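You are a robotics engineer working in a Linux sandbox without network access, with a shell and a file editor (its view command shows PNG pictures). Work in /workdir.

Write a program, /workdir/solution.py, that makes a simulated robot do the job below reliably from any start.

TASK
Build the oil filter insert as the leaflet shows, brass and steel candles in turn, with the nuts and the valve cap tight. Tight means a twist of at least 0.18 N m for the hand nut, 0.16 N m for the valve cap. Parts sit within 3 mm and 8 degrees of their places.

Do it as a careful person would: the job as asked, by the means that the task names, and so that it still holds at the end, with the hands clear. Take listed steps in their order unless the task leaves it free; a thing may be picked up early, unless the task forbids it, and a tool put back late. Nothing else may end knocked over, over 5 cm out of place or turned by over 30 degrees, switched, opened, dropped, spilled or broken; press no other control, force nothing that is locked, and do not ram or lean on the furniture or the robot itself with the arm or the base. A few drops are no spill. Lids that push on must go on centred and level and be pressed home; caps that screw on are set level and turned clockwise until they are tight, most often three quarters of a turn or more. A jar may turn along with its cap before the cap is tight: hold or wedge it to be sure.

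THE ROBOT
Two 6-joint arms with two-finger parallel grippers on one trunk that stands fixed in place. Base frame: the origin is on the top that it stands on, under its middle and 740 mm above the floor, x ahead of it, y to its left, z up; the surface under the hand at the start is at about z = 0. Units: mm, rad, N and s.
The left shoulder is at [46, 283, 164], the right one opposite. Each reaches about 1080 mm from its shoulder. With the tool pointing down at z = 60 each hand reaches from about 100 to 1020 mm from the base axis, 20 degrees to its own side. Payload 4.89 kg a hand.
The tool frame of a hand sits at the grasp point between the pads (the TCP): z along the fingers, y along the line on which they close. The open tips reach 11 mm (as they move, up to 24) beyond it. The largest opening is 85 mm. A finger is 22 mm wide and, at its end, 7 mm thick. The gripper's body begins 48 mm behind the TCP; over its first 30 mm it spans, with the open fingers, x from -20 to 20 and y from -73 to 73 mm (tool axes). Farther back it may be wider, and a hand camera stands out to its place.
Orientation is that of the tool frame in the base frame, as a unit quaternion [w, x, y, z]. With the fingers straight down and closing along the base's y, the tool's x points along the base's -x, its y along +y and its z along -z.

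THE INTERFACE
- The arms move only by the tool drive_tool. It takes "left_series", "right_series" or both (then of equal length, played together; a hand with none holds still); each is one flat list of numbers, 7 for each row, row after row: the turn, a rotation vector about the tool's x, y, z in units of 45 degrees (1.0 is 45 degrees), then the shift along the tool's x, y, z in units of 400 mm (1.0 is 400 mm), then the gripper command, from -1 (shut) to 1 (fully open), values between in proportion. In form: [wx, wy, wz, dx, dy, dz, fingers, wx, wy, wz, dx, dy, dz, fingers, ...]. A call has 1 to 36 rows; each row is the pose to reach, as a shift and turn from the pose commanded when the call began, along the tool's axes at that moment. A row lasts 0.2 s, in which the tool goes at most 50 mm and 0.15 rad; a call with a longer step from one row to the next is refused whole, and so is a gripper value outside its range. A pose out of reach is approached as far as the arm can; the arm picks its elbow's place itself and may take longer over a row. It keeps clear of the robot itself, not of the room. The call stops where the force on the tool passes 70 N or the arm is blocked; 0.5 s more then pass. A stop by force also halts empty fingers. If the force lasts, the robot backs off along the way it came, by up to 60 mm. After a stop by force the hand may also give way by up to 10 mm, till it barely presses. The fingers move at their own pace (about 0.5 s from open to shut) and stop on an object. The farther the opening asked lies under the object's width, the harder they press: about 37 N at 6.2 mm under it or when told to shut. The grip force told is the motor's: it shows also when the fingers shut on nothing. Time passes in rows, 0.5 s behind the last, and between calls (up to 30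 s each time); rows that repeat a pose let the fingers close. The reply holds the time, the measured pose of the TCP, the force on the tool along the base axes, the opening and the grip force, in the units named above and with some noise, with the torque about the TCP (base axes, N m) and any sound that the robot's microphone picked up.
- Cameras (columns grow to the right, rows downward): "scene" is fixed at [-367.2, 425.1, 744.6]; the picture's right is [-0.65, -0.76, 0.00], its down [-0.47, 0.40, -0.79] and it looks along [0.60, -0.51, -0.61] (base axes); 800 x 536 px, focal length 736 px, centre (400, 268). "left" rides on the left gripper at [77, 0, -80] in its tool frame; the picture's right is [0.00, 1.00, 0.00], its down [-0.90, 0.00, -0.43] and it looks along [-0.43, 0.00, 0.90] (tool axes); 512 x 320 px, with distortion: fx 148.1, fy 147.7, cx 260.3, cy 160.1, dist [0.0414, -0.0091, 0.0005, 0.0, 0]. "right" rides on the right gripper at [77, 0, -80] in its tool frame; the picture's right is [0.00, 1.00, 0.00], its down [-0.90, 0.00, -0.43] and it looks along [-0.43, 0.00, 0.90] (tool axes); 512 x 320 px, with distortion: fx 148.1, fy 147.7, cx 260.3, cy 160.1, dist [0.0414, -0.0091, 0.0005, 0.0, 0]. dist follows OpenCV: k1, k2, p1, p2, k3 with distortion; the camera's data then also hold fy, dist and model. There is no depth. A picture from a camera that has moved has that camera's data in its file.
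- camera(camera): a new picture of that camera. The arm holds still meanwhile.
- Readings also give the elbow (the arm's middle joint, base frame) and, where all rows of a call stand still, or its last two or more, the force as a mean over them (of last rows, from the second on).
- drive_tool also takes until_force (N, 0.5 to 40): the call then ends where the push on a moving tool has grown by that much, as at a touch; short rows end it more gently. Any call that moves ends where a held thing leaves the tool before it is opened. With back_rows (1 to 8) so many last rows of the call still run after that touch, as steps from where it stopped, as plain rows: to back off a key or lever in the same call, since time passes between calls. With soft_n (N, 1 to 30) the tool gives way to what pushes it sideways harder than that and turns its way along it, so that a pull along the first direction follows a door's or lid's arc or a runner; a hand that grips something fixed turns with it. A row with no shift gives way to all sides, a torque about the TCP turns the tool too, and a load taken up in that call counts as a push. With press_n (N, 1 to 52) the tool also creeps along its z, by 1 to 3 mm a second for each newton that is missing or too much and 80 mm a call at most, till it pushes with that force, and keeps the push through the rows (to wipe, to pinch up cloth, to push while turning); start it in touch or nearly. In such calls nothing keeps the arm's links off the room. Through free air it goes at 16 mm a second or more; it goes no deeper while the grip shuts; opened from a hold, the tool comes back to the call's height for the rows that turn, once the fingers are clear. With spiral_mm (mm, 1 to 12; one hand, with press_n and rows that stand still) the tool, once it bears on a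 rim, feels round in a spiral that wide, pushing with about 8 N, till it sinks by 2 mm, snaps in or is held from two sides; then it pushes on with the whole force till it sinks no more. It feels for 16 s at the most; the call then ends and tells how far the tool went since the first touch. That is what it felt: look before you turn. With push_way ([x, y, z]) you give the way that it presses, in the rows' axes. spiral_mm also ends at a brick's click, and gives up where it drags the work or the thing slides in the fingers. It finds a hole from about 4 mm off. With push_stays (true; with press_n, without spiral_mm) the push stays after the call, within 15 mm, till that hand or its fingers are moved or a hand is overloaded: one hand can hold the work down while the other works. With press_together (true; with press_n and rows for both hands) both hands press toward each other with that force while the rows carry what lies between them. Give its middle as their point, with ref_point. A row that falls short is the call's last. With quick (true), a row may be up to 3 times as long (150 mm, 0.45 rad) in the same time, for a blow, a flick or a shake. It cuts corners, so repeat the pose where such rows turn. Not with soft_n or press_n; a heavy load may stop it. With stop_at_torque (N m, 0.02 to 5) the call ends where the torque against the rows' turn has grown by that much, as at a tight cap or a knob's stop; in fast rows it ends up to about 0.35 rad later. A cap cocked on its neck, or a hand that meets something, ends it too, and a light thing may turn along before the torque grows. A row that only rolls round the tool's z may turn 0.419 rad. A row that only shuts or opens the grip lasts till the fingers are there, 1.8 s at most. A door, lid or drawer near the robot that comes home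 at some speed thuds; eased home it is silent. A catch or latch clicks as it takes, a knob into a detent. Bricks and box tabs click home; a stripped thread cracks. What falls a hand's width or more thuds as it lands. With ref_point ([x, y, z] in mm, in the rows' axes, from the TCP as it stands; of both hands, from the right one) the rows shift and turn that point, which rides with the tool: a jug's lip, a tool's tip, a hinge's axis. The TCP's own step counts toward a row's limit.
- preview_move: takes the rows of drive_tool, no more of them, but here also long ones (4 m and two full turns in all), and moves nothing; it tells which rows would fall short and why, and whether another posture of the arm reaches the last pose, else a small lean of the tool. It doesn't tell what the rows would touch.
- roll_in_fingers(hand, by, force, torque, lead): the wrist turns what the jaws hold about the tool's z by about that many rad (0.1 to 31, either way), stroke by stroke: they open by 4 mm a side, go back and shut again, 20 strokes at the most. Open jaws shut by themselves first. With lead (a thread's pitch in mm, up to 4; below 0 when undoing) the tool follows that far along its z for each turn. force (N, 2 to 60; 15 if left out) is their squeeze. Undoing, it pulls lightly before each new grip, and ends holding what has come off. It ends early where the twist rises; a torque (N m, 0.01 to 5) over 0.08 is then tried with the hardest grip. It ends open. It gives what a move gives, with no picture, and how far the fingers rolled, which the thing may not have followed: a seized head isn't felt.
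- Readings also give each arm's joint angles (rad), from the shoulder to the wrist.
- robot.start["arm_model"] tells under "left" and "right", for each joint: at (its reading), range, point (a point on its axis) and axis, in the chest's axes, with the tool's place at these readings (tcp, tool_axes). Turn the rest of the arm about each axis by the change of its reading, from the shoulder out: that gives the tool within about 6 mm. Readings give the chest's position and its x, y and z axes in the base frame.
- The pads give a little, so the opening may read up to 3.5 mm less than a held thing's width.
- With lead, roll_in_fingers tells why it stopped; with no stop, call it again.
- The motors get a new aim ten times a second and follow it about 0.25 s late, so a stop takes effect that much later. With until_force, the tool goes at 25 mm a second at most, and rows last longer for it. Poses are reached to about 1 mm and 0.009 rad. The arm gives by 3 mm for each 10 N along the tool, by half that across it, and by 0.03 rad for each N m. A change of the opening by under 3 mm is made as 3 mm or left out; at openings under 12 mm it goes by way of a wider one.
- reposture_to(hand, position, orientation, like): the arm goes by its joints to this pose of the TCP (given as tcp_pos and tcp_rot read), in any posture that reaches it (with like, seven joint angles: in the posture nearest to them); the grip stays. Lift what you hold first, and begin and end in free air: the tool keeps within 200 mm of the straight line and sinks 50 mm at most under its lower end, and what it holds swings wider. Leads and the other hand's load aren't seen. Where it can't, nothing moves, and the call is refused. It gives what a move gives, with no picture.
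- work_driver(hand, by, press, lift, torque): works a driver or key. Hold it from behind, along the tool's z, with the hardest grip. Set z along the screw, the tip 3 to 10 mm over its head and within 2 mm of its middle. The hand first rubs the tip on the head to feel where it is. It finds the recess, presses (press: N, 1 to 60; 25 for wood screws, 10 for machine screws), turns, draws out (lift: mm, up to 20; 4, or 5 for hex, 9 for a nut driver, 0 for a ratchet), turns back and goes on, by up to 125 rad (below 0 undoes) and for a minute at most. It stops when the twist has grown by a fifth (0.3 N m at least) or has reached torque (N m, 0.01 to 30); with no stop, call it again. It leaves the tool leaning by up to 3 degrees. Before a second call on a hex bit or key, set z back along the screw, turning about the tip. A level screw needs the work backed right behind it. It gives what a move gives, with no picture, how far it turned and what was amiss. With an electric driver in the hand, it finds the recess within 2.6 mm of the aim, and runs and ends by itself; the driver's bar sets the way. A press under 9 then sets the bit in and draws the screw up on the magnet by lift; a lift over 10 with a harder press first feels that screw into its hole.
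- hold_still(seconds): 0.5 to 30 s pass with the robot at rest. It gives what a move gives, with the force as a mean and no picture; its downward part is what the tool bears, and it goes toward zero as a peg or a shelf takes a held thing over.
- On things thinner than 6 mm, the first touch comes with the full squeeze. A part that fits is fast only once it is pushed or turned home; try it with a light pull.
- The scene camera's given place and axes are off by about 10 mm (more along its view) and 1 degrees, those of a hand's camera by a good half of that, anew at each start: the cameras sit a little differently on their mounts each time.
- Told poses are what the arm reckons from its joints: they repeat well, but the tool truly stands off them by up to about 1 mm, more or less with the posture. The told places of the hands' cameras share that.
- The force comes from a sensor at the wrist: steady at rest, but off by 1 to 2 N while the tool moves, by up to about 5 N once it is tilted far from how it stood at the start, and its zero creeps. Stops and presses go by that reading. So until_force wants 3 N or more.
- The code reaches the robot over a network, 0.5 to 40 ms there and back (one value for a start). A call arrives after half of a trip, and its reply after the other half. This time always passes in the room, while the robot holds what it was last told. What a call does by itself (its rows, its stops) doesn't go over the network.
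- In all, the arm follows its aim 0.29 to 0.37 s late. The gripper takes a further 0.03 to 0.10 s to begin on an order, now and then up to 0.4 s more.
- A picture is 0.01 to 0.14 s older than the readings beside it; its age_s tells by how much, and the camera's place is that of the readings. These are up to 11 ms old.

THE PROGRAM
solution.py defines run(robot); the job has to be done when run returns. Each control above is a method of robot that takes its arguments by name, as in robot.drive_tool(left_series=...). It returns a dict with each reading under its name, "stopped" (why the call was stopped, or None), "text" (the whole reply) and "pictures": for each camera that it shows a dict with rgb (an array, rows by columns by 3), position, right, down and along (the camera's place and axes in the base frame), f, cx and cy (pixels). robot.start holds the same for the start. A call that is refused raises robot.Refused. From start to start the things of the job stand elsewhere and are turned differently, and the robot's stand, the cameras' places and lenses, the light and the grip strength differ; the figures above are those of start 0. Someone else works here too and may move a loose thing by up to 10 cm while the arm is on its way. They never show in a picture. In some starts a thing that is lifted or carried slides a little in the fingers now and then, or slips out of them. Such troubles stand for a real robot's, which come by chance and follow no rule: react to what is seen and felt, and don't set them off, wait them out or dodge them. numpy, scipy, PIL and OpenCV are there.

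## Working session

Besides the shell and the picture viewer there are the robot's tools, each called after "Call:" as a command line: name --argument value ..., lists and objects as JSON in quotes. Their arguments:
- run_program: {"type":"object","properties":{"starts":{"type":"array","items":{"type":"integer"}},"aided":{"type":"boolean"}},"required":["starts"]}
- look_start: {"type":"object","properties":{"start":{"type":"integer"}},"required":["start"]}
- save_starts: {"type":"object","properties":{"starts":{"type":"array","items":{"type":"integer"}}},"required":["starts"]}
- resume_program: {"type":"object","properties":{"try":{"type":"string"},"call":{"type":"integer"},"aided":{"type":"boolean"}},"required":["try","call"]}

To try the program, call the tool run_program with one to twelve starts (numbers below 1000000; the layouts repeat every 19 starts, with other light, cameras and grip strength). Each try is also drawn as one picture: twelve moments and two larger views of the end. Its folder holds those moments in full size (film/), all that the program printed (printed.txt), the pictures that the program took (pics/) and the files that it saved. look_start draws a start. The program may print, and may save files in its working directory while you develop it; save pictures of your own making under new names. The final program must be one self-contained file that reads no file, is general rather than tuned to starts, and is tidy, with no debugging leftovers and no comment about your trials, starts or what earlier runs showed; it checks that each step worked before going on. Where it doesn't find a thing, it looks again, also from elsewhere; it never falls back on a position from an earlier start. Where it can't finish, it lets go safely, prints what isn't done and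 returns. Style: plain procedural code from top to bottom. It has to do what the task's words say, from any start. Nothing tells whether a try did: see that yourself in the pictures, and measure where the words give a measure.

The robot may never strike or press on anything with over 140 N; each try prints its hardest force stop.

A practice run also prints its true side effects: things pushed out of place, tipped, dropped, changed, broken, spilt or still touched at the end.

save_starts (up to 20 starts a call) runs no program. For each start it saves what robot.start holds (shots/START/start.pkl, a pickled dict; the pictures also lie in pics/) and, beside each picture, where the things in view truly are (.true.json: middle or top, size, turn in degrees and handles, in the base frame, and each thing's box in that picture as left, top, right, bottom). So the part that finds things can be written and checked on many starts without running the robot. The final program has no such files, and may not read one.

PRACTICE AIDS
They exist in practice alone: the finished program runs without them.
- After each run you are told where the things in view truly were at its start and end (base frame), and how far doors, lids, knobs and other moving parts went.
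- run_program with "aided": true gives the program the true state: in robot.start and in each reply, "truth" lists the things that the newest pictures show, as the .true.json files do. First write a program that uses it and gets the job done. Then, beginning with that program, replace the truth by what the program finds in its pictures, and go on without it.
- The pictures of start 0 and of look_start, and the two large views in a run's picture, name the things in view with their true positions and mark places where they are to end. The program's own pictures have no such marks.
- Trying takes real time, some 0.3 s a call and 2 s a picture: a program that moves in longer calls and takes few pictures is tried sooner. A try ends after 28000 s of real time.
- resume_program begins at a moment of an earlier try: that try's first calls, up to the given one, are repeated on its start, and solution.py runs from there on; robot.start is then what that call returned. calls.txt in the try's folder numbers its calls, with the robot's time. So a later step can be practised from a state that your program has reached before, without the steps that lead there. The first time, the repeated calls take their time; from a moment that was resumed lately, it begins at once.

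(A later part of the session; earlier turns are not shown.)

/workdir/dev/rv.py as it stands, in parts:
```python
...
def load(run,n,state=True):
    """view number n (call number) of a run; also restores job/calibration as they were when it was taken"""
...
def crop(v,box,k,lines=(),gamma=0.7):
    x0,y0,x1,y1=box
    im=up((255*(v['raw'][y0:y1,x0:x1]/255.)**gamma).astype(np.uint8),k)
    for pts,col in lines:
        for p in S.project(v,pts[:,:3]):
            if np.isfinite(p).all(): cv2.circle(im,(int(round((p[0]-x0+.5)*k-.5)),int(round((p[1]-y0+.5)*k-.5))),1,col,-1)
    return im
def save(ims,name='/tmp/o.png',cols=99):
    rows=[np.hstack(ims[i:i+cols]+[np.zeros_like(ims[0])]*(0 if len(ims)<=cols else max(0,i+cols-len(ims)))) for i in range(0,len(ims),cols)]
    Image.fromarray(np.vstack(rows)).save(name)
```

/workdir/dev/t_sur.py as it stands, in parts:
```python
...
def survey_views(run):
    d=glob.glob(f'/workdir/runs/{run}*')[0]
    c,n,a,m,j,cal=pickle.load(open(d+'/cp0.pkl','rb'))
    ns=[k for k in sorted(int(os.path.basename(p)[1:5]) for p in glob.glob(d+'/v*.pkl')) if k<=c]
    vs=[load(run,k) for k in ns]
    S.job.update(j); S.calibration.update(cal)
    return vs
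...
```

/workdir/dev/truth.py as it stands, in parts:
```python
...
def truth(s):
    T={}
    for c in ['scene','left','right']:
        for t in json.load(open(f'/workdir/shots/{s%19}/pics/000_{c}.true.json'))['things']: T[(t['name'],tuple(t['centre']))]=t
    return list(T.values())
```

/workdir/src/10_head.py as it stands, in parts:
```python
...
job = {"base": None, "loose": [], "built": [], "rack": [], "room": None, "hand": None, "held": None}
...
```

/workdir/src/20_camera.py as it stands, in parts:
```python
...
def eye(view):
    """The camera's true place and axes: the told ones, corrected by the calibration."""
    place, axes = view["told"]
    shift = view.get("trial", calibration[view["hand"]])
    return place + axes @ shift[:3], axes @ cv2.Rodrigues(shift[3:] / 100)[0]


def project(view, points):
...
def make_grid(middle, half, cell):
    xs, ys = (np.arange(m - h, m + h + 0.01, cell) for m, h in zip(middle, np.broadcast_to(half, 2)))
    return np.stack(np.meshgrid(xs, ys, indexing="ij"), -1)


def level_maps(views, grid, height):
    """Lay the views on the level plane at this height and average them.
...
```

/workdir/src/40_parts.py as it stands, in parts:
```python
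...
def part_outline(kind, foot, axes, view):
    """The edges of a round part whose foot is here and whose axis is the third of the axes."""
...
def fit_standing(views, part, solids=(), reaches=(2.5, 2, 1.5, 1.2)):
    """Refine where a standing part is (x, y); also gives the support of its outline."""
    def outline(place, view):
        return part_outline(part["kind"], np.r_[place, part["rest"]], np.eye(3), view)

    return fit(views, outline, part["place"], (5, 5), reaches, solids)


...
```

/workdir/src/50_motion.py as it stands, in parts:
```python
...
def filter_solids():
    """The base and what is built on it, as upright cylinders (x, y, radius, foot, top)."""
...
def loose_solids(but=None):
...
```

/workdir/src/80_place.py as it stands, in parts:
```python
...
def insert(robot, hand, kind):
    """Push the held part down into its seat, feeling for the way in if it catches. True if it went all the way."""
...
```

```bash
cd /workdir && cat src/80_place.py src/90_run.py dev/tail.py build.sh
```

```text
# ---------------------------------------------------------------- putting in place

def carrying_pose(place, z, yaw):
    """The tool's pose at about this yaw that holds the part upright with its foot at this place and height."""
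    held = job["held"]
    axes = Rotation.align_vectors([(0, 0, 1)], [upright(yaw) @ held["axes"][:, 2]])[0].as_matrix() @ upright(yaw)
    return pose_of(np.r_[place, z] - axes @ held["foot"], axes, yaw)


def foot_height(hand):
    return held_pose(tool_pose(hand))[0][2]


def release(robot, hand):
    set_fingers(robot, hand, grip_width(job["held"]["kind"]) + 8)
    job["held"] = None
    rise(robot, hand)


def set_down(robot, hand):
    """Stand the held part on a free spot of the table where it is easy to take again."""
    kind = job["held"]["kind"]
    solids = filter_solids() + loose_solids() + fixed_solids()
    spots, others = make_grid((320, 0), (140, 400), 20).reshape(-1, 2), np.array(solids)
    room = (np.linalg.norm(spots[:, None] - others[:, :2], axis=2) - others[:, 2]).min(1) - KINDS[kind]["radius"]
    score = np.minimum(room, 60) - abs(np.linalg.norm(spots - shoulder(hand), axis=1) - 400) / 6
    score -= np.linalg.norm(spots - aim[hand]["pose"][:2], axis=1) / 40
    hull = gripper_points(grip_width(kind) + 8)
    for spot in spots[np.argsort(-score)[:12]]:
        for yaw in sorted(arm_yaw(hand, spot) + np.arange(-150, 151, 30), key=lambda yaw: abs(yaw - aim[hand]["pose"][3])):
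            low = carrying_pose(spot, -3, yaw)
            if 270 < wrist_reach(hand, low) < 800 and clearance(low, hull, solids) > 8 and reachable(robot, hand, route(hand, low)):
                if not move(robot, hand, *route(hand, carrying_pose(spot, 30, yaw))):
                    return False
                move(robot, hand, low, step=2, until_force=4)
                log("set down", kind, spot, held_pose(tool_pose(hand))[0])
                job["loose"].append(standing(kind, held_pose(tool_pose(hand))[0][:2], 0.0))
                release(robot, hand)
                return True
    return False


def plate_yaw(near):
    """The tool's yaw, nearest to the one given, at which the held plate's stud holes are over the studs."""
    hole = upright(0) @ job["held"]["axes"][:, 0]
    return near + (job["base"][2] - np.degrees(np.arctan2(hole[1], hole[0])) - near + 60) % 120 - 60


def plan_placing(robot, hand, kind, degrees):
    """The yaw with the most room for the hand at the part's seat; for a thread, one that leaves a long first turn."""
    place, shape, options = built_place(kind, degrees), KINDS[kind], []
    depth = shape.get("deep", shape["seat"])
    hull = gripper_points(grip_width(kind) + 8)
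    solids = [solid for solid in filter_solids() if np.hypot(*(solid[:2] - place)) > 1] + loose_solids() + fixed_solids()
    middle = arm_yaw(hand, place)
    yaws = middle + np.arange(60 if "pitch" in shape else -150, 151, 10)
    if kind == "plate":
        yaws = [yaw for yaw in plate_yaw(0) + np.arange(-480, 481, 120) if abs(yaw - middle) < 150]
    for yaw in yaws:
        gap = clearance(carrying_pose(place, depth, yaw), hull, solids)
        facing = heading(yaw) @ (job["base"][:2] - place) / RING
        options.append((min(gap, 7) + 1.5 * facing - abs(yaw - aim[hand]["pose"][3]) / 200, gap, yaw))
    for _, gap, yaw in sorted(options, reverse=True)[:10]:
        if reachable(robot, hand, route(hand, carrying_pose(place, depth, yaw))):
            log("place", kind, degrees, round(yaw), "gap", round(gap, 1))
            return yaw
    return None


def bring_over(robot, hand, kind, degrees):
    """Carry the held part to just over its seat and line it up by sight. True if it got there."""
    mouth = KINDS[kind]["mouth"]
    for _ in range(2):
        yaw = plan_placing(robot, hand, kind, degrees)
        if yaw is None:
            log("NO PLACING")
            return False
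        # The plate would hide the base, so it stops short of it for the look.
        aside = 105 * heading(yaw) * (kind == "plate")
        if not move(robot, hand, *route(hand, carrying_pose(built_place(kind, degrees) + aside, SAFE + 8, yaw))):
            return False
        view = look(robot, hand)
        if not measure_held(view):
            return False
        if refit_filter(view):
            break
        if not find_filter(robot, hand):
            return False
    if kind == "plate":
        yaw = plate_yaw(yaw)
        if not move(robot, hand, carrying_pose(built_place(kind, degrees), SAFE + 8, yaw)):
            return False
    if mouth < 100:
        if not move(robot, hand, carrying_pose(built_place(kind, degrees), mouth + 24, yaw), step=25):
            return False
        view = look(robot, hand)
        if not (measure_held(view) and refit_filter(view)):
            return False
    return move(robot, hand, carrying_pose(built_place(kind, degrees), mouth + 4, yaw), step=6, until_force=8)


def insert(robot, hand, kind):
    """Push the held part down into its seat, feeling for the way in if it catches. True if it went all the way."""
    shape = KINDS[kind]
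    depth = shape.get("deep", shape["seat"])
    log("  off", held_pose(tool_pose(hand))[0])
    move(robot, hand, shifted(hand, dz=max(depth - 2, shape["mouth"] - 16) - foot_height(hand)), step=1.5, until_force=12)
    log("  first", held_pose(tool_pose(hand))[0], now[hand + "_wrist_force"])
    if holding(hand) and foot_height(hand) > max(depth + 2.5, shape["mouth"] - 12):
        now.update(robot.drive_tool(**rows_for(hand, [aim[hand]["pose"]] * 3), press_n=8, spiral_mm=4))
        adopt_readings(hand)
        log("  SPIRAL", now["stopped"], held_pose(tool_pose(hand))[0], now[hand + "_wrist_force"], now["clock"])
    if holding(hand) and foot_height(hand) > depth + 1:
        move(robot, hand, shifted(hand, dz=depth - 2 - foot_height(hand)), step=4, until_force=10)
        log("  second", held_pose(tool_pose(hand))[0], now[hand + "_wrist_force"])
    return holding(hand) and foot_height(hand) < depth + 2.5


def twist(hand):
    """How far the wrist's last joint is turned clockwise from the middle of its range, in rad."""
    return -SIDE[hand] * now[hand + "_joint angles"][6]


def roll(robot, hand, angle, step, sink, **options):
    """Turn the hand clockwise about its own axis, in steps of at most so many rad, while it sinks by so many mm."""
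    count = max(1, int(np.ceil(abs(angle) / step)))
    rows = [[0, 0, share * angle / (np.pi / 4), 0, 0, share * sink / 400, aim[hand]["width"] / 42.6 - 1]
            for share in np.arange(1, count + 1) / count]
    now.update(robot.drive_tool(**{hand + "_series": np.ravel(rows).tolist()}, **options))
    adopt_readings(hand)
    log("   roll %.2f" % angle, "twist %.2f" % twist(hand), tool_pose(hand)[0], now[hand + "_wrist_force"], now[hand + "_moment"][2], now[hand + "_width"], now[hand + "_finger_force"], now["stopped"])
    return "torque" in (now["stopped"] or "")


def seated_pose(kind, degrees, yaw):
    """The pose at which the fingers hold a part that is home."""
    return grasp_pose(standing(kind, built_place(kind, degrees), KINDS[kind]["seat"]), yaw, 0)


def regrip(robot, hand, kind, degrees, start):
    """Let go of a nut or the cap, turn the wrist back to this twist and grip again. True if the fingers found it."""
    set_fingers(robot, hand, grip_width(kind) + 10)
    roll(robot, hand, start - twist(hand), 0.41, aim[hand]["pose"][2] - seated_pose(kind, degrees, 0)[2] - 1.5)
    return abs(set_fingers(robot, hand, 0) - grip_width(kind)) < 2


def tighten(robot, hand, kind):
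    """Turn slowly till the twist is well over what counts as tight. True if it got there."""
    torque = KINDS[kind]["tight"] + 0.1
    stopped = roll(robot, hand, 1.7, 0.05, 0.2, stop_at_torque=torque)
    return stopped or now[hand + "_moment"][2] > torque - 0.05


def screw_on(robot, hand, kind, degrees):
    """Run a nut or the cap down its thread stroke by stroke and tighten it. True if it is tight."""
    roll(robot, hand, 2.9 - twist(hand), 0.3, 0, press_n=6, stop_at_torque=0.15)
    for _ in range(14):
        if not regrip(robot, hand, kind, degrees, -2.9):
            return False
        if roll(robot, hand, 5.8, 0.41, KINDS[kind]["pitch"] * 5.8 / (2 * np.pi), stop_at_torque=0.15):
            if regrip(robot, hand, kind, degrees, min(twist(hand) - 0.3, 1.0)) and tighten(robot, hand, kind):
                return True
    return False


def retighten(robot, hand, kind, degrees):
    """Come down on a nut that is already on and tighten it once more."""
    yaw = arm_yaw(hand, built_place(kind, degrees)) + 60
    aim[hand]["width"] = grip_width(kind) + 12
    if not move(robot, hand, *route(hand, at_height(seated_pose(kind, degrees, yaw), SAFE + 30))):
        return False
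    tight = (refit_filter(look(robot, hand)) and move(robot, hand, seated_pose(kind, degrees, yaw), step=5, until_force=8)
             and abs(set_fingers(robot, hand, 0) - grip_width(kind)) < 2 and tighten(robot, hand, kind))
    set_fingers(robot, hand, grip_width(kind) + 10)
    rise(robot, hand)
    return tight


def check_seated(view, kind, degrees):
    """How well the view shows this part in its seat."""
    place = np.r_[built_place(kind, degrees), KINDS[kind]["seat"]]
    solids = filter_solids() + loose_solids()
    at, support = fit([view], lambda at, view: part_outline(kind, at, np.eye(3), view), place, (2, 2, 0.5), (2, 1.5, 1.2), solids)
    log("  seated", kind, at - place, support)
    return support


def fetch(robot, kind):
    """Get a part of this kind into the fingers, straight from above. True if the working hand then holds it."""
    if not any(part["kind"] == kind for part in job["loose"]):
        search_table(robot, 240)
    if not pick(robot, kind):
        return False
    return not job["held"]["leans"] or set_down(robot, job["hand"]) and pick(robot, kind)


def fit_part(robot, kind, degrees):
    """Fetch a part and put it in its place, trying again where that fails. True if it is home."""
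    for _ in range(8):
        if job["held"] is None and not fetch(robot, kind):
            continue
        hand = job["hand"]
        if bring_over(robot, hand, kind, degrees) and insert(robot, hand, kind):
            tight = "pitch" not in KINDS[kind] or screw_on(robot, hand, kind, degrees)
            release(robot, hand)
            view = look(robot, hand)
            check_seated(view, kind, degrees)
            job["built"].append((kind, degrees))
            refit_filter(view)
            return tight
        log("PLACE FAILED", now[hand + "_width"], tool_pose(hand)[0])
        if holding(hand):
            rise(robot, hand)
            set_down(robot, hand)
        if job["held"] and not holding(hand):
            log("DROPPED")
            release(robot, hand)
            look_again(robot, aim[hand]["pose"][:2])
    return False

# ---------------------------------------------------------------- the job

def begin(robot):
    now.update(robot.start)
    for hand in SIDE:
        aim[hand] = {"width": 85.2}
        adopt_readings(hand)
    for hand in SIDE:
        move(robot, hand, shifted(hand, dz=max(0, 350 - aim[hand]["pose"][2])))
    for hand in sorted(SIDE, key=lambda hand: -aim[hand]["pose"][1] * SIDE[hand]):
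        park(robot, hand)
    return survey(robot)


def build(robot):
    """Take the leaflet's steps in their order. Gives what went wrong, or None."""
    for kind, degrees in STEPS[len(job["built"]):]:
        checkpoint()
        if not fit_part(robot, kind, degrees):
            return "a %s could not be fitted" % kind
        # Each nut draws the plate down a little and so eases the others.
        if (kind, degrees) == ("nut", 240):
            for nut in (0, 120, 240):
                if not any(retighten(robot, job["hand"], "nut", nut) for _ in range(3)):
                    return "a nut could not be tightened"
    return None


def finish(robot, trouble):
    """Put down what is still held, take the hands away and tell how the job stands."""
    if job["held"] is not None and not set_down(robot, job["hand"]):
        release(robot, job["hand"])
    if job["hand"]:
        park(robot, job["hand"])
    if trouble:
        print("Not done: %s. Not in place: %s." % (trouble, ", ".join(kind for kind, _ in STEPS[len(job["built"]):]) or "nothing"))
    else:
        print("The filter insert is built; its nuts and cap are tight.")


def run(robot):
    finish(robot, build(robot) if begin(robot) else "the filter base was not found")


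# ======== development only
import pickle, time, os, traceback
np.set_printoptions(precision=2, suppress=True, linewidth=200)
DEV = {"calls": 0, "t0": time.time(), "file": None}
def log(*a):
    if DEV["file"] is None: DEV["file"] = open("log.txt", "w")
    print("[%d]" % DEV["calls"], *[("%.2f" % x if isinstance(x, (float, np.floating)) else x) for x in a], file=DEV["file"], flush=True)
def checkpoint(tag=None):
    name = "cp%s.pkl" % (tag or len(job["built"]))
    pickle.dump((DEV["calls"], {k: v for k, v in now.items() if k != "pictures"}, aim, (camera_gaps, camera_casts), job, calibration), open(name, "wb"))
    log("== checkpoint", name, "clock", now.get("clock"), "real %.0f" % (time.time() - DEV["t0"]))
class Counted:
    def __init__(s, r): s.r = r; s.start = r.start; s.Refused = r.Refused
    def __getattr__(s, n):
        def f(**k):
            DEV["calls"] += 1
            r = getattr(s.r, n)(**k)
            if n == "camera": DEV["raw"] = r["pictures"][k["camera"]]["rgb"]
            extra = {a: b for a, b in r.items() if not a.startswith(("left_", "right_", "chest", "right ", "left ")) and a not in ("stopped", "text", "clock", "pictures")}
            extra = {a: b for a, b in extra.items() if a not in ("taken", "every row is in reach", "head pan, tilt") and not a.startswith(("row","stopped in"))}
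            if extra: log("EXTRA", extra)
            return r
        return f
_look = look
def look(robot, hand):
    v = _look(robot, hand)
    pickle.dump(({**{k: x for k, x in v.items() if k not in ("tone", "free", "rgb")}, "raw": DEV["raw"]}, DEV["calls"], {**job, "room": None}, calibration), open("v%04d.pkl" % DEV["calls"], "wb"))
    return v
def restore(path):
    c, n, a, m, j, cal = pickle.load(open(path, "rb"))
    DEV["calls"] = c; now.update(n); aim.update(a); camera_gaps.update(m[0]); camera_casts.update(m[1]); job.update(j); calibration.update(cal)
_run = run
def run(robot):
    try: _run(Counted(robot))
    except Exception: log("CRASH", traceback.format_exc()); raise
    log("end clock", now.get("clock"), "real %.0f" % (time.time() - DEV["t0"]))
    checkpoint("end")
def resumed(robot, path):
    robot = Counted(robot); restore(path)
    try: finish(robot, build(robot))
    except Exception: log("CRASH", traceback.format_exc()); raise
    checkpoint("end")
#!/bin/bash
# ./build.sh [dev tail files...]  -> solution.py
cd /workdir; cat src/[0-9]*.py "$@" > solution.py
```

```bash
cd /workdir && cat src/30_base.py src/40_parts.py; cat dev/rv.py dev/lg.sh dev/sum.sh dev/t_sur.py; ls runs | tail -30; df -h /workdir | tail -1; nproc; free -m
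```

```text
# ---------------------------------------------------------------- the base and the cameras' calibration

def on_ring(pose, degrees):
    """The place on the ring of studs and sockets that lies so far round from the first stud."""
    return pose[:2] + RING * heading(pose[2] + degrees)


def base_outline(pose, view=None):
    """The base's rim, socket rims and stud tops; pose is x, y and the yaw of a stud."""
    rings = [circle(np.r_[pose[:2], DECK], RIM, 100), circle(np.r_[pose[:2], DECK], 13.4, 24)]
    for degrees in range(0, 360, 40):
        if degrees % 120:
            rings.append(circle(np.r_[on_ring(pose, degrees), DECK], 11.25, 24))
        else:
            rings.append(circle(np.r_[on_ring(pose, degrees), STUD_TOP], 2.85, 14))
    line = np.vstack(rings)
    return line, np.ones(len(line))


def pattern_yaw(score, grid, middle, radius, places):
    """The yaw, from 0 to 120, at which holes at these angles on a ring round the middle score best."""
    yaws = np.arange(0, 120, 1.0)
    spots = middle + radius * np.moveaxis(heading(yaws[:, None] + places), 0, -1)
    cells = (spots - grid[0, 0]) / (grid[1, 0, 0] - grid[0, 0, 0])
    return yaws, sample(score, cells[..., ::-1]).mean(1)


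def spot_base(views, middle, half):
    """The empty base's pose within a window of the table, and how well it fits."""
    grid = make_grid(middle, np.add(half, RIM + 5), 1.5)
    maps = level_maps(views, grid, DECK)
    place, _ = best_cell(ring_score(maps, RIM) + 2 * band_mean(maps, "green", 0, RIM), grid)
    yaws, score = pattern_yaw(ring_score(maps, 11.25), grid, place, RING, np.array([40, 80, 160, 200, 280, 320]))
    return fit(views, base_outline, np.r_[place, yaws[np.argmax(score)]], (9, 9, 9), (4, 3, 2, 1.5))


def calibrate(views, rough):
    """Find a hand camera's true mounting from views of the base at several yaws and heights."""
    hand = views[0]["hand"]

    def outline(numbers, view):
        view["trial"] = numbers[3:]
        return base_outline(numbers[:3])

    singles = [spot_base([view], rough, 40)[0] for view in views]
    for pose in singles:
        pose[2] = singles[0][2] + (pose[2] - singles[0][2] + 60) % 120 - 60
    spots = [project(view, base_outline(pose)[0][:, :3]) for view, pose in zip(views, singles)]

    def misses(numbers):
        gaps = [project(view, outline(numbers, view)[0][:, :3]) - spot for view, spot in zip(views, spots)]
        return np.r_[np.ravel(gaps), numbers[3:] * (1, 1, 1, 6, 6, 6)]

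    numbers = least_squares(misses, np.r_[np.median(singles, 0), calibration[hand]], loss="soft_l1").x
    numbers, support = fit(views, outline, numbers, (9, 9, 9, 9, 9, 9, 2, 2, 2), (4, 3, 2, 2, 1.5, 1.2, 1.2))
    calibration[hand] = numbers[3:]
    for view in views:
        del view["trial"]
    return numbers[:3], support

# ---------------------------------------------------------------- finding the loose parts

def part_outline(kind, foot, axes, view):
    """The edges of a round part whose foot is here and whose axis is the third of the axes."""
    shape, axis = KINDS[kind], axes[:, 2]
    toward = axes.T @ (eye(view)[0] - foot)
    away, bearing = np.hypot(*toward[:2]), np.arctan2(toward[1], toward[0])
    aslant = away > 2 * shape["radius"]
    lines, weights = [], []
    for height, radius, side in shape["edges"]:
        count = int(14 + 1.6 * radius)
        facing = np.cos(np.arange(count) * 2 * np.pi / count - bearing)
        lines.append(circle(foot + height * axis, radius, count, axes))
        weights.append((side * facing >= 0.3 * abs(side)) * (1.0 if height > 2 else 0.5) * (aslant or side < 1))
    heights = np.arange(3, shape["face"] - 2, 3.0)[:, None]
    flank = np.arccos(shape["radius"] / max(away, shape["radius"]))
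    for angle in (bearing - flank, bearing + flank):
        rim = foot + shape["radius"] * axes[:, :2] @ (np.cos(angle), np.sin(angle))
        lines.append(np.hstack([rim + heights * axis, np.tile(axis, (len(heights), 1))]))
        weights.append(np.full(len(heights), 0.7 * aslant))
    return np.vstack(lines), np.concatenate(weights)


def plate_outline(foot, axes, view=None):
    """The top plate's rim, its nine holes and the mouth of its neck; the first axis points to a stud hole."""
    face = foot + PLATE * axes[:, 2]
    lines = [circle(face, RIM, 100, axes), circle(foot + KINDS["plate"]["height"] * axes[:, 2], 8.45, 24, axes)]
    for degrees in range(0, 360, 40):
        lines.append(circle(face + RING * axes[:, :2] @ heading(degrees), TIP_HOLE if degrees % 120 else STUD_HOLE, 16, axes))
    line = np.vstack(lines)
    return line, np.ones(len(line))


def spun(yaw):
    return Rotation.from_euler("z", yaw, degrees=True).as_matrix()


def standing(kind, place, rest):
    return {"kind": kind, "place": place, "rest": rest}


def fit_standing(views, part, solids=(), reaches=(2.5, 2, 1.5, 1.2)):
    """Refine where a standing part is (x, y); also gives the support of its outline."""
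    def outline(place, view):
        return part_outline(part["kind"], np.r_[place, part["rest"]], np.eye(3), view)

    return fit(views, outline, part["place"], (5, 5), reaches, solids)


def nearest_views(views, place):
    """The few views that show this spot of the table best."""
    def distance(view):
        spot = np.r_[place, 20]
        return np.linalg.norm(eye(view)[0] - spot) + 999 * (1 - sample(view["free"], project(view, spot[None]))[0])

    return sorted(views, key=distance)[:5]


def kind_maps(views, grid, kind, cache):
    """For each cell of the grid: how well the edges, and how well the colours, suit a part of this kind standing there."""
    def level(height):
        if height not in cache:
            cache[height] = level_maps(views, grid, height)
        return cache[height]

    shape = KINDS[kind]
    radius, face = shape["radius"], level(shape["face"] + shape["rest"])
    edges = np.mean([ring_score(face, r) for r in shape["rings"]], 0).clip(0)
    inner = shape["rings"][1] + 1.5 if shape["rings"][1:] else 0
    top = {name: band_mean(face, name, inner, radius - 1.5) for name in ("red", "yellow", "green", "blue", "light")}
    contrast = top["light"] - band_mean(level(0), "light", radius + 6, radius + 20)
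    grey = ramp(top["red"] + top["yellow"] + top["green"], 0.7, 0.3)
    colours = ramp(top["blue"], 0.9, 0.5)
    if kind != "plate":
        colours *= ramp(band_mean(level(0), "blue", radius + 6, radius + 20), 0.05, 0.25)
    if kind == "brass candle":
        colours *= ramp(band_mean(level(45), "yellow", 0, 7), 0.2, 0.6) * ramp(band_mean(level(75), "yellow", 0, 7), 0.05, 0.2)
    elif kind == "steel candle":
        body = [band_mean(level(45), name, 0, 7) for name in ("red", "yellow", "green", "blue")]
        colours *= grey * ramp(sum(body[:3]), 0.5, 0.2) * ramp(body[3], 1.0, 0.7)
    elif kind == "magnet":
        body = band_mean(level(30), "light", 0, 9) - band_mean(level(0), "light", 25, 45)
        colours *= grey * ramp(np.minimum(body, contrast), -0.05, -0.3)
    elif kind == "spacer":
        colours *= ramp(top["red"], 0.1, 0.5) * ramp(band_mean(level(45), "red", 0, 6), 0.1, 0.5)
    elif kind == "spring":
        beside = np.maximum(band_mean(face, "yellow", radius + 3, radius + 7), band_mean(level(45), "yellow", 0, 7))
        colours *= ramp(top["yellow"], 0.25, 0.65) * ramp(beside, 0.9, 0.45)
    elif kind == "cap":
        colours *= ramp(top["yellow"] + 0.4 * ramp(contrast, 0.3, 0.7), 0.4, 0.7)
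    elif kind == "washer":
        colours *= ramp(band_mean(face, "wood", 13, 24), 0.02, 0.09) * ramp(top["yellow"] + top["green"], 0.8, 0.4)
    elif kind == "nut":
        colours *= grey * ramp(top["light"] - band_mean(face, "light", 0, 2.5), 0.0, 0.2) * ramp(contrast, -0.7, -0.4)
    elif kind == "poppet":
        solid = band_mean(face, "light", 0, 3) - band_mean(face, "light", 10, 12)
        colours *= grey * ramp(solid, 0.1, 0.45) * ramp(contrast, 0.1, 0.45)
    else:
        colours *= grey
    return edges, colours


def detect(views, middle, half, wanted, taken):
    """Find standing parts in a window of the table: wanted gives how many of each kind, taken lists solids to skip.

    The likeliest sighting claims its spot first. Returns (kind, place, score) for each.
    """
    grid, cache, sightings = make_grid(middle, np.add(half, 30), 1.5), {}, []
    for kind, count in wanted.items():
        edges, colours = kind_maps(views, grid, kind, cache)
        cache = {height: cache[height] for height in cache if height in (0, 45)}
        score = edges * colours * (abs(grid - middle) <= half).all(2)
        for x, y, radius, _, _ in taken:
            score[np.linalg.norm(grid - (x, y), axis=2) < radius + KINDS[kind]["radius"] - 4] = 0
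        for _ in range(count + 3):
            place, value = best_cell(score, grid)
            if value < 0.1:
                break
            suit = best_cell(colours * (score == score.max()), grid)[1]
            score[np.linalg.norm(grid - place, axis=2) < 20] = 0
            place, support = fit_standing(nearest_views(views, place), standing(kind, place, KINDS[kind]["rest"]), taken, (2, 1.5, 1.2))
            sightings.append((kind, place, np.sqrt(value * suit * support)))
    found = []
    for kind, place, score in sorted(sightings, key=lambda sighting: (sighting[0] != "plate", -sighting[2])):
        free = all(np.linalg.norm(place - other) > KINDS[kind]["radius"] + KINDS[name]["radius"] - 4 for name, other, _ in found)
        if free and score > SURE and sum(name == kind for name, _, _ in found) < wanted[kind]:
            found.append((kind, place, score))
    return found
import sys,pickle,glob,re,os; sys.path.insert(0,'/workdir')
import numpy as np, cv2, solution as S
from PIL import Image
np.set_printoptions(precision=2,suppress=True,linewidth=170)
up=lambda a,k:cv2.resize(np.ascontiguousarray(a),None,fx=k,fy=k,interpolation=cv2.INTER_CUBIC)
LAST={}
def load(run,n,state=True):
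    """view number n (call number) of a run; also restores job/calibration as they were when it was taken"""
    d=glob.glob(f'/workdir/runs/{run}*')[0]
    v,c,job,cal=pickle.load(open(f'{d}/v{n:04d}.pkl','rb'))
    if 'raw' not in v:
        ns=sorted(int(os.path.basename(p)[1:5]) for p in glob.glob(d+'/v*.pkl'))
        ps=[p for p in sorted(glob.glob(d+'/pics/*.png')) if not os.path.basename(p).startswith('000_')]
        v['raw']=np.array(Image.open(ps[ns.index(n)]).convert('RGB'))
    rgb=v['raw'].astype(np.float32)
    if state: S.job.update(job); S.calibration.update(cal)
    for p in S.job['loose']: p.setdefault('rest',S.KINDS[p['kind']]['rest'])
    if LAST.get('run')!=run:
        LAST['run']=run
        for h in S.SIDE: S.camera_casts[h].clear()
        for p in sorted(glob.glob(d+'/v*.pkl'))[:19]:
            w=pickle.load(open(p,'rb'))[0]
            if 'raw' in w: S.mask_gripper(w,(320,512)); S.develop(w,w['raw'].astype(np.float32))
    S.mask_gripper(v,(320,512)); S.develop(v,rgb)
    return v
def crop(v,box,k,lines=(),gamma=0.7):
    x0,y0,x1,y1=box
    im=up((255*(v['raw'][y0:y1,x0:x1]/255.)**gamma).astype(np.uint8),k)
    for pts,col in lines:
        for p in S.project(v,pts[:,:3]):
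            if np.isfinite(p).all(): cv2.circle(im,(int(round((p[0]-x0+.5)*k-.5)),int(round((p[1]-y0+.5)*k-.5))),1,col,-1)
    return im
def save(ims,name='/tmp/o.png',cols=99):
    rows=[np.hstack(ims[i:i+cols]+[np.zeros_like(ims[0])]*(0 if len(ims)<=cols else max(0,i+cols-len(ims)))) for i in range(0,len(ims),cols)]
    Image.fromarray(np.vstack(rows)).save(name)
#!/bin/bash
# dev/lg.sh RUN [from-call] : compact log
sed -e 's/stopped in row \([0-9]*\) (\(left\|right\) hand): /r\1 /; s/; the commanded pose[^[]*/ /; s/the force on the tool changed by as much as was asked/TOUCH/; s/it sank and bears again, or is held from two sides/SANK/; s/  */ /g' $(ls -d /workdir/runs/$1 /workdir/runs/$1_* 2>/dev/null | head -1)/log.txt | grep -vE "EXTRA \{'(taken|every row|head pan|row|stopped in)" | awk -v n=${2:-0} -v m=${3:-99999} '{k=substr($1,2)+0} k>=n && k<=m' | cut -c1-${W:-200}
#!/bin/bash
# dev/sum.sh RUN : trouble lines of all starts of a run
for d in /workdir/runs/$1_start*; do b=$(basename $d); echo "--- $b: $(grep -c 'checkpoint cp[0-9]' $d/log.txt) steps, $(tail -2 $d/log.txt | head -1 | cut -c1-60)"; /workdir/dev/lg.sh $b | grep -E "FAILED|NO PLACING|GONE|FILTER|CRASH|DROPPED|SLID|FALLEN|UNSEATED|missing \{'|EXTRA \{'(s|h)" | sed -e 's/^\(\[[0-9]*\] found\).*missing/\1 ... missing/' | cut -c1-${W:-130} | head -${N:-8}; done
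import sys; sys.path.insert(0,'/workdir/dev')
from rv import *
def survey_views(run):
    d=glob.glob(f'/workdir/runs/{run}*')[0]
    c,n,a,m,j,cal=pickle.load(open(d+'/cp0.pkl','rb'))
    ns=[k for k in sorted(int(os.path.basename(p)[1:5]) for p in glob.glob(d+'/v*.pkl')) if k<=c]
    vs=[load(run,k) for k in ns]
    S.job.update(j); S.calibration.update(cal)
    return vs
if __name__=='__main__':
    vs=survey_views(sys.argv[1])
    print(S.calibration, [v['lens'] for v in vs[::12]])
    for kind,p in (('brass candle',(140,8)),('spacer',(293,102)),('washer',(466,-72)),('poppet',(150,-38)),('brass candle',(342,67))):
        for sel in ('left','right','both'):
            views=[v for v in vs if sel in (v['hand'],'both')]
            grid=S.make_grid(p,40,1.5); e,c=S.kind_maps(views,grid,kind,{})
            pl,val=S.best_cell(e*c,grid); pe,ve=S.best_cell(e,grid)
            near=sorted(views,key=lambda v:np.linalg.norm(S.eye(v)[0][:2]-pl))[:7]
            pp,sup=S.fit_standing(near,kind,pl,(),(2,1.5,1.2))
            print(kind,sel,pl,'val %.2f'%val,'edge',pe,'%.2f'%ve,'fit',pp,'%.2f'%sup)
008_start6
008_start7
008_start8
008_start9
009_start0
010_start0
011_start0
012_start0
013_start0
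014_start0
015_start0
016_start0
017_start0
018_start0
019_start19
019_start20
019_start21
019_start22
019_start23
019_start24
020_start22
021_start20
021_start25
021_start26
021_start27
021_start28
021_start29
021_start30
021_start31
021_start32
/dev/vda        252G  3.6G   78G   5% /
2
               total        used        free      shared  buff/cache   available
Mem:            3984         304        3759          13          88        3680
Swap:              0           0           0
```

```bash
cd /workdir && W=220 dev/lg.sh 021_start29 | tail -45; tail -8 runs/021_start29/calls.txt | cut -c1-260
```

```text
[454] roll 1.70 twist -0.27 [ 120.3 -118.5 138.7] [0.6, -0.6, 0.1] -0.12 25.10 26.60 r10 the torque grew by the amount asked 
[458] seated nut [-1.49 -0.92 -0.01] 0.70
[458] filter [-1.17 -0.01 0.48] 0.80
[458] == checkpoint cp16.pkl clock 694.10 real 1041
[459] grasp nut [565.91 189.41] left -81 0 38.00 score 14.36 refused 0
[461] seen [-0.49 0.12] 0.92
[463] seen [-0.33 -0.22] 0.65
[465] shut 26.00 26.60 [-0.33 0. 27.3 ]
[467] place nut 240 87 gap 13.30
[469] held nut [-0.17 -0.08 -0.15 -0. 0.27 0. ] 0.56 other [-0.16 0.01 -0.14 -0. 2.52 0. ] 0.59
[469] filter [-0.84 0.69 -0.01] 0.71
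[470] off [ 207.94 -167.91 130.85]
[471] first [ 207.44 -168.61 118.05] [-0.7, 0.5, 5.0]
[472] roll 5.52 twist -2.62 [ 207.3 -169.1 145.2] [-0.9, 0.6, 5.1] 0.00 26.00 26.70 None
[474] CRASH Traceback (most recent call last):
 File "solution.py", line 1338, in run
 try: _run(Counted(robot))
 ~~~~^^^^^^^^^^^^^^^^
 File "solution.py", line 1302, in run
 finish(robot, build(robot) if begin(robot) else "the filter base was not found")
 ~~~~~^^^^^^^
 File "solution.py", line 1279, in build
 if not fit_part(robot, kind, degrees):
 ~~~~~~~~^^^^^^^^^^^^^^^^^^^^^^
 File "solution.py", line 1244, in fit_part
 tight = "pitch" not in KINDS[kind] or screw_on(robot, hand, kind, degrees)
 ~~~~~~~~^^^^^^^^^^^^^^^^^^^^^^^^^^^^
 File "solution.py", line 1198, in screw_on
 if not regrip(robot, hand, kind, degrees, -2.9):
 ~~~~~~^^^^^^^^^^^^^^^^^^^^^^^^^^^^^^^^^^
 File "solution.py", line 1183, in regrip
 roll(robot, hand, start - twist(hand), 0.41, aim[hand]["pose"][2] - seated_pose(kind, degrees, 0)[2] - 1.5)
 ~~~~^^^^^^^^^^^^^^^^^^^^^^^^^^^^^^^^^^^^^^^^^^^^^^^^^^^^^^^^^^^^^^^^^^^^^^^^^^^^^^^^^^^^^^^^^^^^^^^^^^^^^^^
 File "solution.py", line 1169, in roll
 now.update(robot.drive_tool(**{hand + "_series": np.ravel(rows).tolist()}, **options))
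 ~~~~~~~~~~~~~~~~^^^^^^^^^^^^^^^^^^^^^^^^^^^^^^^^^^^^^^^^^^^^^^^^^^^^^^^^^^
 File "solution.py", line 1321, in f
 r = getattr(s.r, n)(**k)
 ~~~~~~~~~~~~^^
Refused: row 1 steps farther than a row can; nothing moved

466 704.0 s drive_tool
467 704.0 s preview_move
468 710.3 s drive_tool
469 710.3 s camera
470 712.4 s drive_tool
471 715.3 s drive_tool
472 716.1 s drive_tool
473 717.6 s drive_tool
```

```bash
cd /workdir && python3 -c "
import pickle
s=pickle.load(open('shots/10/start.pkl','rb'))
import pprint
pprint.pprint(s['arm_model'],width=200)
print({k:v for k,v in s.items() if k not in ('arm_model','pictures','text')})
"; ls runs/021_start29 | grep -v '^v0' 
```

```text
{'left': {'at': [0.03665, 0.0946, 0.0, 1.62874, 1.72386, 1.57062, 0.03648],
          'axis': [[0.0, 0.0, -1.0], [0.0366, 0.9993, 0.0], [0.0, 0.0, 0.0], [0.0366, 0.9993, 0.0], [-0.0366, -0.9993, 0.0], [0.9993, -0.0366, 0.0003], [-0.0003, 0.0002, 1.0]],
          'point': [[60.0, 420.0, 0.0], [55.0, 282.1, 0.0], [55.0, 282.1, 0.0], [99.9, 411.5, 423.1], [487.1, 397.4, 363.5], [482.4, 270.5, 363.5], [582.4, 266.8, 263.6]],
          'range': [[-2.96706, 2.96706], [-1.65806, 1.95477], [0.0, 0.0], [0.03491, 2.86234], [-1.15192, 4.76475], [-2.96706, 2.96706], [-3.05433, 3.05433]],
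          'slides': [False, False, False, False, False, False, False],
          'tcp': [582.4, 266.7, 121.5],
          'tool_axes': [[-1.0, 0.0001, -0.0003], [0.0001, 1.0, -0.0002], [0.0003, -0.0002, -1.0]]},
 'right': {'at': [0.16685, 0.0199, 0.0, 1.77186, 1.79141, 1.5708, 0.16738],
           'axis': [[0.0, 0.0, 1.0], [-0.166, 0.9861, 0.0], [0.0, 0.0, 0.0], [-0.166, 0.9861, 0.0], [0.166, -0.9861, 0.0], [-0.9861, -0.166, 0.0004], [-0.0004, 0.0, -1.0]],
           'point': [[60.0, -420.0, 0.0], [37.1, -283.9, 0.0], [37.1, -283.9, 0.0], [67.2, -411.7, 425.0], [444.3, -348.2, 339.1], [423.3, -223.0, 339.1], [521.8, -206.4, 239.0]],
           'range': [[-2.96706, 2.96706], [-1.65806, 1.95477], [0.0, 0.0], [0.03491, 2.86234], [-1.15192, 4.76475], [-2.96706, 2.96706], [-3.05433, 3.05433]],
           'slides': [False, False, False, False, False, False, False],
           'tcp': [521.8, -206.4, 97.0],
           'tool_axes': [[-1.0, 0.0006, 0.0004], [0.0006, 1.0, 0.0], [-0.0004, 0.0, -1.0]]}}
{'stopped': None, 'clock': 0.0, 'left_tcp_pos': [582.7, 266.6, 285.5], 'left_tcp_rot': [0.0, 0.0, 1.0, 0.0], 'left_wrist_force': [0.0, 0.0, 0.0], 'left_moment': [0.0, 0.0, 0.0], 'left_width': 85.2, 'left_finger_force': 0.0, 'left_joint angles': [0.037, 0.094, 0.0, 1.628, 1.724, 1.571, 0.037], 'left_elbow': [100.2, 412.1, 587.1], 'right_tcp_pos': [521.8, -206.4, 261.0], 'right_tcp_rot': [0.0, 0.0, 1.0, 0.0], 'right_wrist_force': [0.0, 0.0, 0.0], 'right_moment': [0.0, 0.0, 0.0], 'right_width': 85.2, 'right_finger_force': 0.0, 'right_joint angles': [0.168, 0.019, 0.0, 1.772, 1.791, 1.571, 0.168], 'right_elbow': [67.1, -412.0, 588.8], 'chest position': [-0.0, -0.0, 164.0], 'chest axes': [[1.0, -0.0002, 0.0], [0.0002, 1.0, 0.0], [0.0, 0.0, 1.0]]}
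calls.txt
cp0.pkl
cp1.pkl
cp10.pkl
cp11.pkl
cp12.pkl
cp13.pkl
cp14.pkl
cp15.pkl
cp16.pkl
cp2.pkl
cp3.pkl
cp4.pkl
cp5.pkl
cp6.pkl
cp7.pkl
cp8.pkl
cp9.pkl
film
film.png
log.txt
pics
printed.txt
solution.py
```

```bash
cd /workdir && cat dev/truth.py; ls shots/10 shots/10/pics; python3 - <<'E'
import json,glob
import numpy as np
for s in range(19):
    seen={}
    for f in glob.glob(f'shots/{s}/pics/*.true.json'):
        d=json.load(open(f))
        th=d if isinstance(d,list) else d.get('things',d)
        for t in th: seen[t['name']]=t
    if s==0: print(list(seen.values())[0]); print(list(seen))
    P=np.array([ (t.get('middle') or t.get('top'))[:2] for n,t in seen.items() if 'leaf' not in n and 'table' not in n and 'bench' not in n])
    b=[(n,(t.get('middle') or t.get('top'))[:2]) for n,t in seen.items() if 'base' in n or 'leaf' in n]
    print(s,len(seen),P.min(0).round(),P.max(0).round(),b)
E
```

```text
import json
def truth(s):
    T={}
    for c in ['scene','left','right']:
        for t in json.load(open(f'/workdir/shots/{s%19}/pics/000_{c}.true.json'))['things']: T[(t['name'],tuple(t['centre']))]=t
    return list(T.values())
shots/10:
pics
start.pkl

shots/10/pics:
000_left.json
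000_left.png
000_left.true.json
000_right.json
000_right.png
000_right.true.json
000_scene.json
000_scene.png
000_scene.true.json
{'name': 'filter base', 'centre': [309.0, -119.0, 63.0], 'size': [150.0, 152.0, 127.0], 'yaw': -96.0, 'tilt': 0, 'foot_top_z': [0.0, 127.0], 'box': [23, -7, 130, 69]}
['filter base', 'magnet core', 'brass filter candle', 'steel filter candle', 'spacer tube', 'thick washer', 'filter top plate', 'valve poppet']Traceback (most recent call last):
  File "<stdin>", line 10, in <module>
TypeError: 'NoneType' object is not subscriptable
```

```bash
cd /workdir && cat > dev/t_room.py <<'E'
import sys; sys.path.insert(0,'/workdir/dev')
from t_sur import *
ims=[]
for run in sys.argv[1:]:
    vs=survey_views(run)
    grid=S.make_grid((420,-50),(360,760),4.0)
    m=S.level_maps(vs,grid,0.0)
    im=np.dstack([(m['light']+1.5)/2.5,(m['light']+1.5)/2.5*0.5+0.5*m['wood'],m['blue']]).clip(0,1)
    im=(255*im[::-1,::-1]).astype(np.uint8).copy()
    cv2.putText(im,run[4:],(5,175),0,0.45,(255,255,255))
    ims.append(im)
save(ims,cols=3)
E
python3 dev/t_room.py 021_start20 021_start25 021_start26 021_start27 021_start28 021_start29 021_start30 021_start31 021_start32 019_start19 019_start21 019_start22
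```

```text
(no output)
```

View /tmp/o.png

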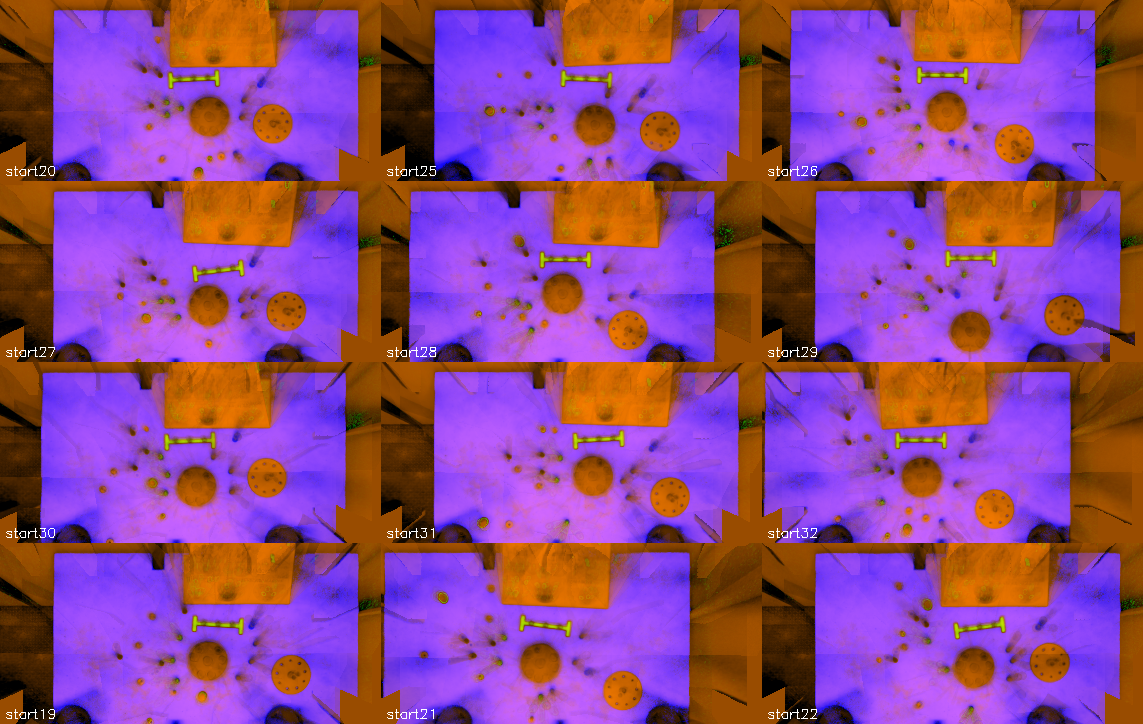

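```bash
cd /workdir && python3 - <<'E'
import sys; sys.path.insert(0,'dev')
from truth import truth
import numpy as np
for s in range(19):
    T=truth(s)
    P=np.array([t['centre'][:2] for t in T])
    far=[(t['name'].split()[-1][:6],int(t['centre'][0]),int(t['centre'][1])) for t in T if t['centre'][0]>500 or t['centre'][1]<-300 or t['centre'][0]<125]
    print(s,len(T),P.min(0),P.max(0),'base',[t['centre'][:2] for t in T if 'base' in t['name']],far)
E
```

```text
0 16 [ 186. -448.] [508. 232.] base [[309.0, -119.0]] [('candle', 378, -308), ('tube', 508, -26), ('plate', 256, -448)]
1 16 [ 168. -375.] [614. 134.] base [[315.0, -125.0]] [('core', 442, -328), ('plate', 287, -375), ('poppet', 614, 79)]
2 16 [  83. -253.] [454. 368.] base [[300.0, 75.0]] [('poppet', 83, 108)]
3 16 [ 121. -435.] [478. 242.] base [[282.0, -138.0]] [('core', 443, -393), ('candle', 121, -124), ('plate', 303, -435)]
4 16 [ 183. -394.] [517. 177.] base [[332.0, -110.0]] [('core', 469, -304), ('tube', 517, 52), ('plate', 341, -394)]
5 16 [ 115. -391.] [491. 383.] base [[309.0, -67.0]] [('core', 115, -231), ('plate', 363, -391)]
6 16 [ 139. -399.] [528. 237.] base [[281.0, -145.0]] [('core', 401, -330), ('tube', 528, 21), ('plate', 256, -399)]
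7 16 [ 190. -296.] [509. 391.] base [[333.0, -28.0]] [('tube', 509, 167)]
8 16 [ 237. -429.] [453. 220.] base [[283.0, -122.0]] [('plate', 261, -429)]
9 16 [ 187. -291.] [489. 300.] base [[330.0, -14.0]] []
10 16 [ 180. -493.] [470. 244.] base [[180.0, -121.0]] [('plate', 244, -493)]
11 16 [ 258. -353.] [511. 180.] base [[284.0, -74.0]] [('plate', 320, -353), ('poppet', 511, 124)]
12 16 [ 144. -441.] [505. 198.] base [[326.0, -136.0]] [('core', 434, -371), ('plate', 242, -441), ('poppet', 505, 15)]
13 16 [ 144. -217.] [557. 401.] base [[320.0, 73.0]] [('tube', 557, 365)]
14 16 [ 166. -479.] [500. 124.] base [[223.0, -145.0]] [('plate', 241, -479)]
15 16 [ 224. -433.] [521. 337.] base [[336.0, -148.0]] [('core', 455, -357), ('plate', 287, -433), ('nut', 521, 142)]
16 16 [ 165. -361.] [507. 261.] base [[277.0, -76.0]] [('tube', 507, 160), ('plate', 298, -361)]
17 16 [ 153. -484.] [490. 160.] base [[313.0, -125.0]] [('core', 432, -303), ('plate', 350, -484)]
18 16 [ 215. -440.] [572. 241.] base [[334.0, -129.0]] [('candle', 252, -306), ('plate', 314, -440), ('poppet', 572, 102)]
```

```bash
cd /workdir && dev/lg.sh 021_start25 478 486; dev/lg.sh 021_start25 580 592;  dev/lg.sh 021_start25 610 618; dev/lg.sh 021_start30 402 408; cat > /tmp/a.py <<'E'
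import sys; sys.path.insert(0,'/workdir/dev')
from rv import *
ims=[]
for run,n,kind in (('021_start25',483,'nut'),('021_start25',590,'spring'),('021_start30',407,'nut')):
    v=load(run,n)
    part=min([p for p in S.job['loose'] if p['kind']==kind],key=lambda p:np.linalg.norm(p['place']-v['tool'][0][:2]))
    line,w=S.part_outline(kind,np.r_[part['place'],0],np.eye(3),v)
    c=S.project(v,np.r_[part['place'],10][None])[0].astype(int)
    box=(c[0]-45,c[1]-40,c[0]+45,c[1]+40)
    ims.append(crop(v,box,4)); ims.append(crop(v,box,4,[(line[w>0],(255,0,0))]))
    print(S.fit_standing([v],part,S.filter_solids()+S.loose_solids(part)), S.fit_standing([v],part,()), part)
save(ims[::2]+ims[1::2],cols=3)
E
python3 /tmp/a.py; python3 - <<'E'
import pickle
for s in range(19):
    d=pickle.load(open(f'/workdir/shots/{s}/start.pkl','rb')); print(s,[int(x) for x in d['left_tcp_pos']+d['right_tcp_pos']],end='; ')
E
```

```text
[479] grasp nut [180.06 40.29] left -163 0 38.00 score 14.20 refused 0
[481] seen [ 0.28 -0.18] 0.86
[483] seen [-1.17 0.78] 0.14
[483] PICK FAILED False 38.40
[580] held poppet [-0.14 -0.21 -0.51 -0.01 0.01 0. ] 0.51 other [-0.29 0.23 1.13 -0.01 -0.25 0. ] 0.65
[580] filter [ 0.17 0. -0.41] 0.79
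[581] off [ 281.36 -145.49 138.21]
[582] first [ 282.02 -145.36 126.11] [-0.2, 1.9, 6.9]
[583] stop left [ 280.31 -145. 152.57 -5.98 -0.12 -0.11] [ 281.3 -145.2 159. ] None [-0.8, 3.1, 13.8]
[583] second [ 282.12 -145.56 126.11] [-0.8, 3.1, 13.8]
[585] stop left [ 281.3 -145.2 180. -5.84 -0.01 0.11] [ 281. -145.2 174. ] None [0.5, 1.1, -0.8]
[587] seated poppet [0. 0. 0.] 0.00
[587] filter [ 0.05 -0.09 0.33] 0.76
[587] == checkpoint cp18.pkl clock 821.60 real 1322
[588] grasp spring [340.77 220.69] left -73 0 28.00 score 13.69 refused 0
[590] seen [-0.35 1.52] 0.32
[590] PICK FAILED False 28.40
[610] seen [-0.01 -0.36] 0.89
[612] shut 15.60 36.50 [-0.21 0. 36. ]
[614] place spring None 94 gap 23.60
[616] held spring [-0.25 0.14 -0.84 -0. -0.06 0. ] 0.36 SLID [ -0.01 0.29 1.8 -0.02 -10.4 0. ] 0.59
[616] PLACE FAILED 15.60 [ 280.5 -145.1 194.9]
[403] grasp nut [270.71 296.96] left 3 15 38.00 score 11.98 refused 0
[405] seen [-1.72 -1.01] 0.90
[407] seen [ 1.56 -2.08] 0.11
[407] PICK FAILED False 38.40
(array([179.17,  40.89]), np.float64(0.1413734032789622)) (array([179.17,  40.89]), np.float64(0.1413734032789622)) {'kind': 'nut', 'place': array([180.34,  40.11]), 'rest': 0.0}
(array([340.44, 222.24]), np.float64(0.32642669244246036)) (array([340.44, 222.24]), np.float64(0.32642669244246036)) {'kind': 'spring', 'place': array([340.77, 220.69]), 'rest': 0.0}
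(array([270.54, 293.86]), np.float64(0.1145107198529448)) (array([270.54, 293.86]), np.float64(0.1145107198529448)) {'kind': 'nut', 'place': array([268.99, 295.95]), 'rest': 0.0}
0 [506, 239, 343, 523, -202, 318]; 1 [535, 167, 270, 532, -360, 290]; 2 [438, 664, 308, 475, 12, 286]; 3 [550, 276, 301, 657, -293, 282]; 4 [612, 346, 279, 566, -239, 296]; 5 [483, 356, 346, 557, -61, 254]; 6 [544, 343, 332, 549, -113, 337]; 7 [485, 359, 269, 553, -88, 326]; 8 [487, 349, 310, 550, -107, 315]; 9 [509, 531, 323, 474, 9, 329]; 10 [582, 266, 285, 521, -206, 261]; 11 [536, 402, 333, 619, -158, 261]; 12 [631, 364, 294, 545, -132, 314]; 13 [439, 516, 346, 383, 62, 318]; 14 [548, 120, 343, 595, -335, 345]; 15 [656, 410, 280, 533, -172, 280]; 16 [532, 528, 349, 558, -51, 280]; 17 [611, 312, 248, 528, -187, 351]; 18 [467, 402, 307, 555, -76, 295]; 
```

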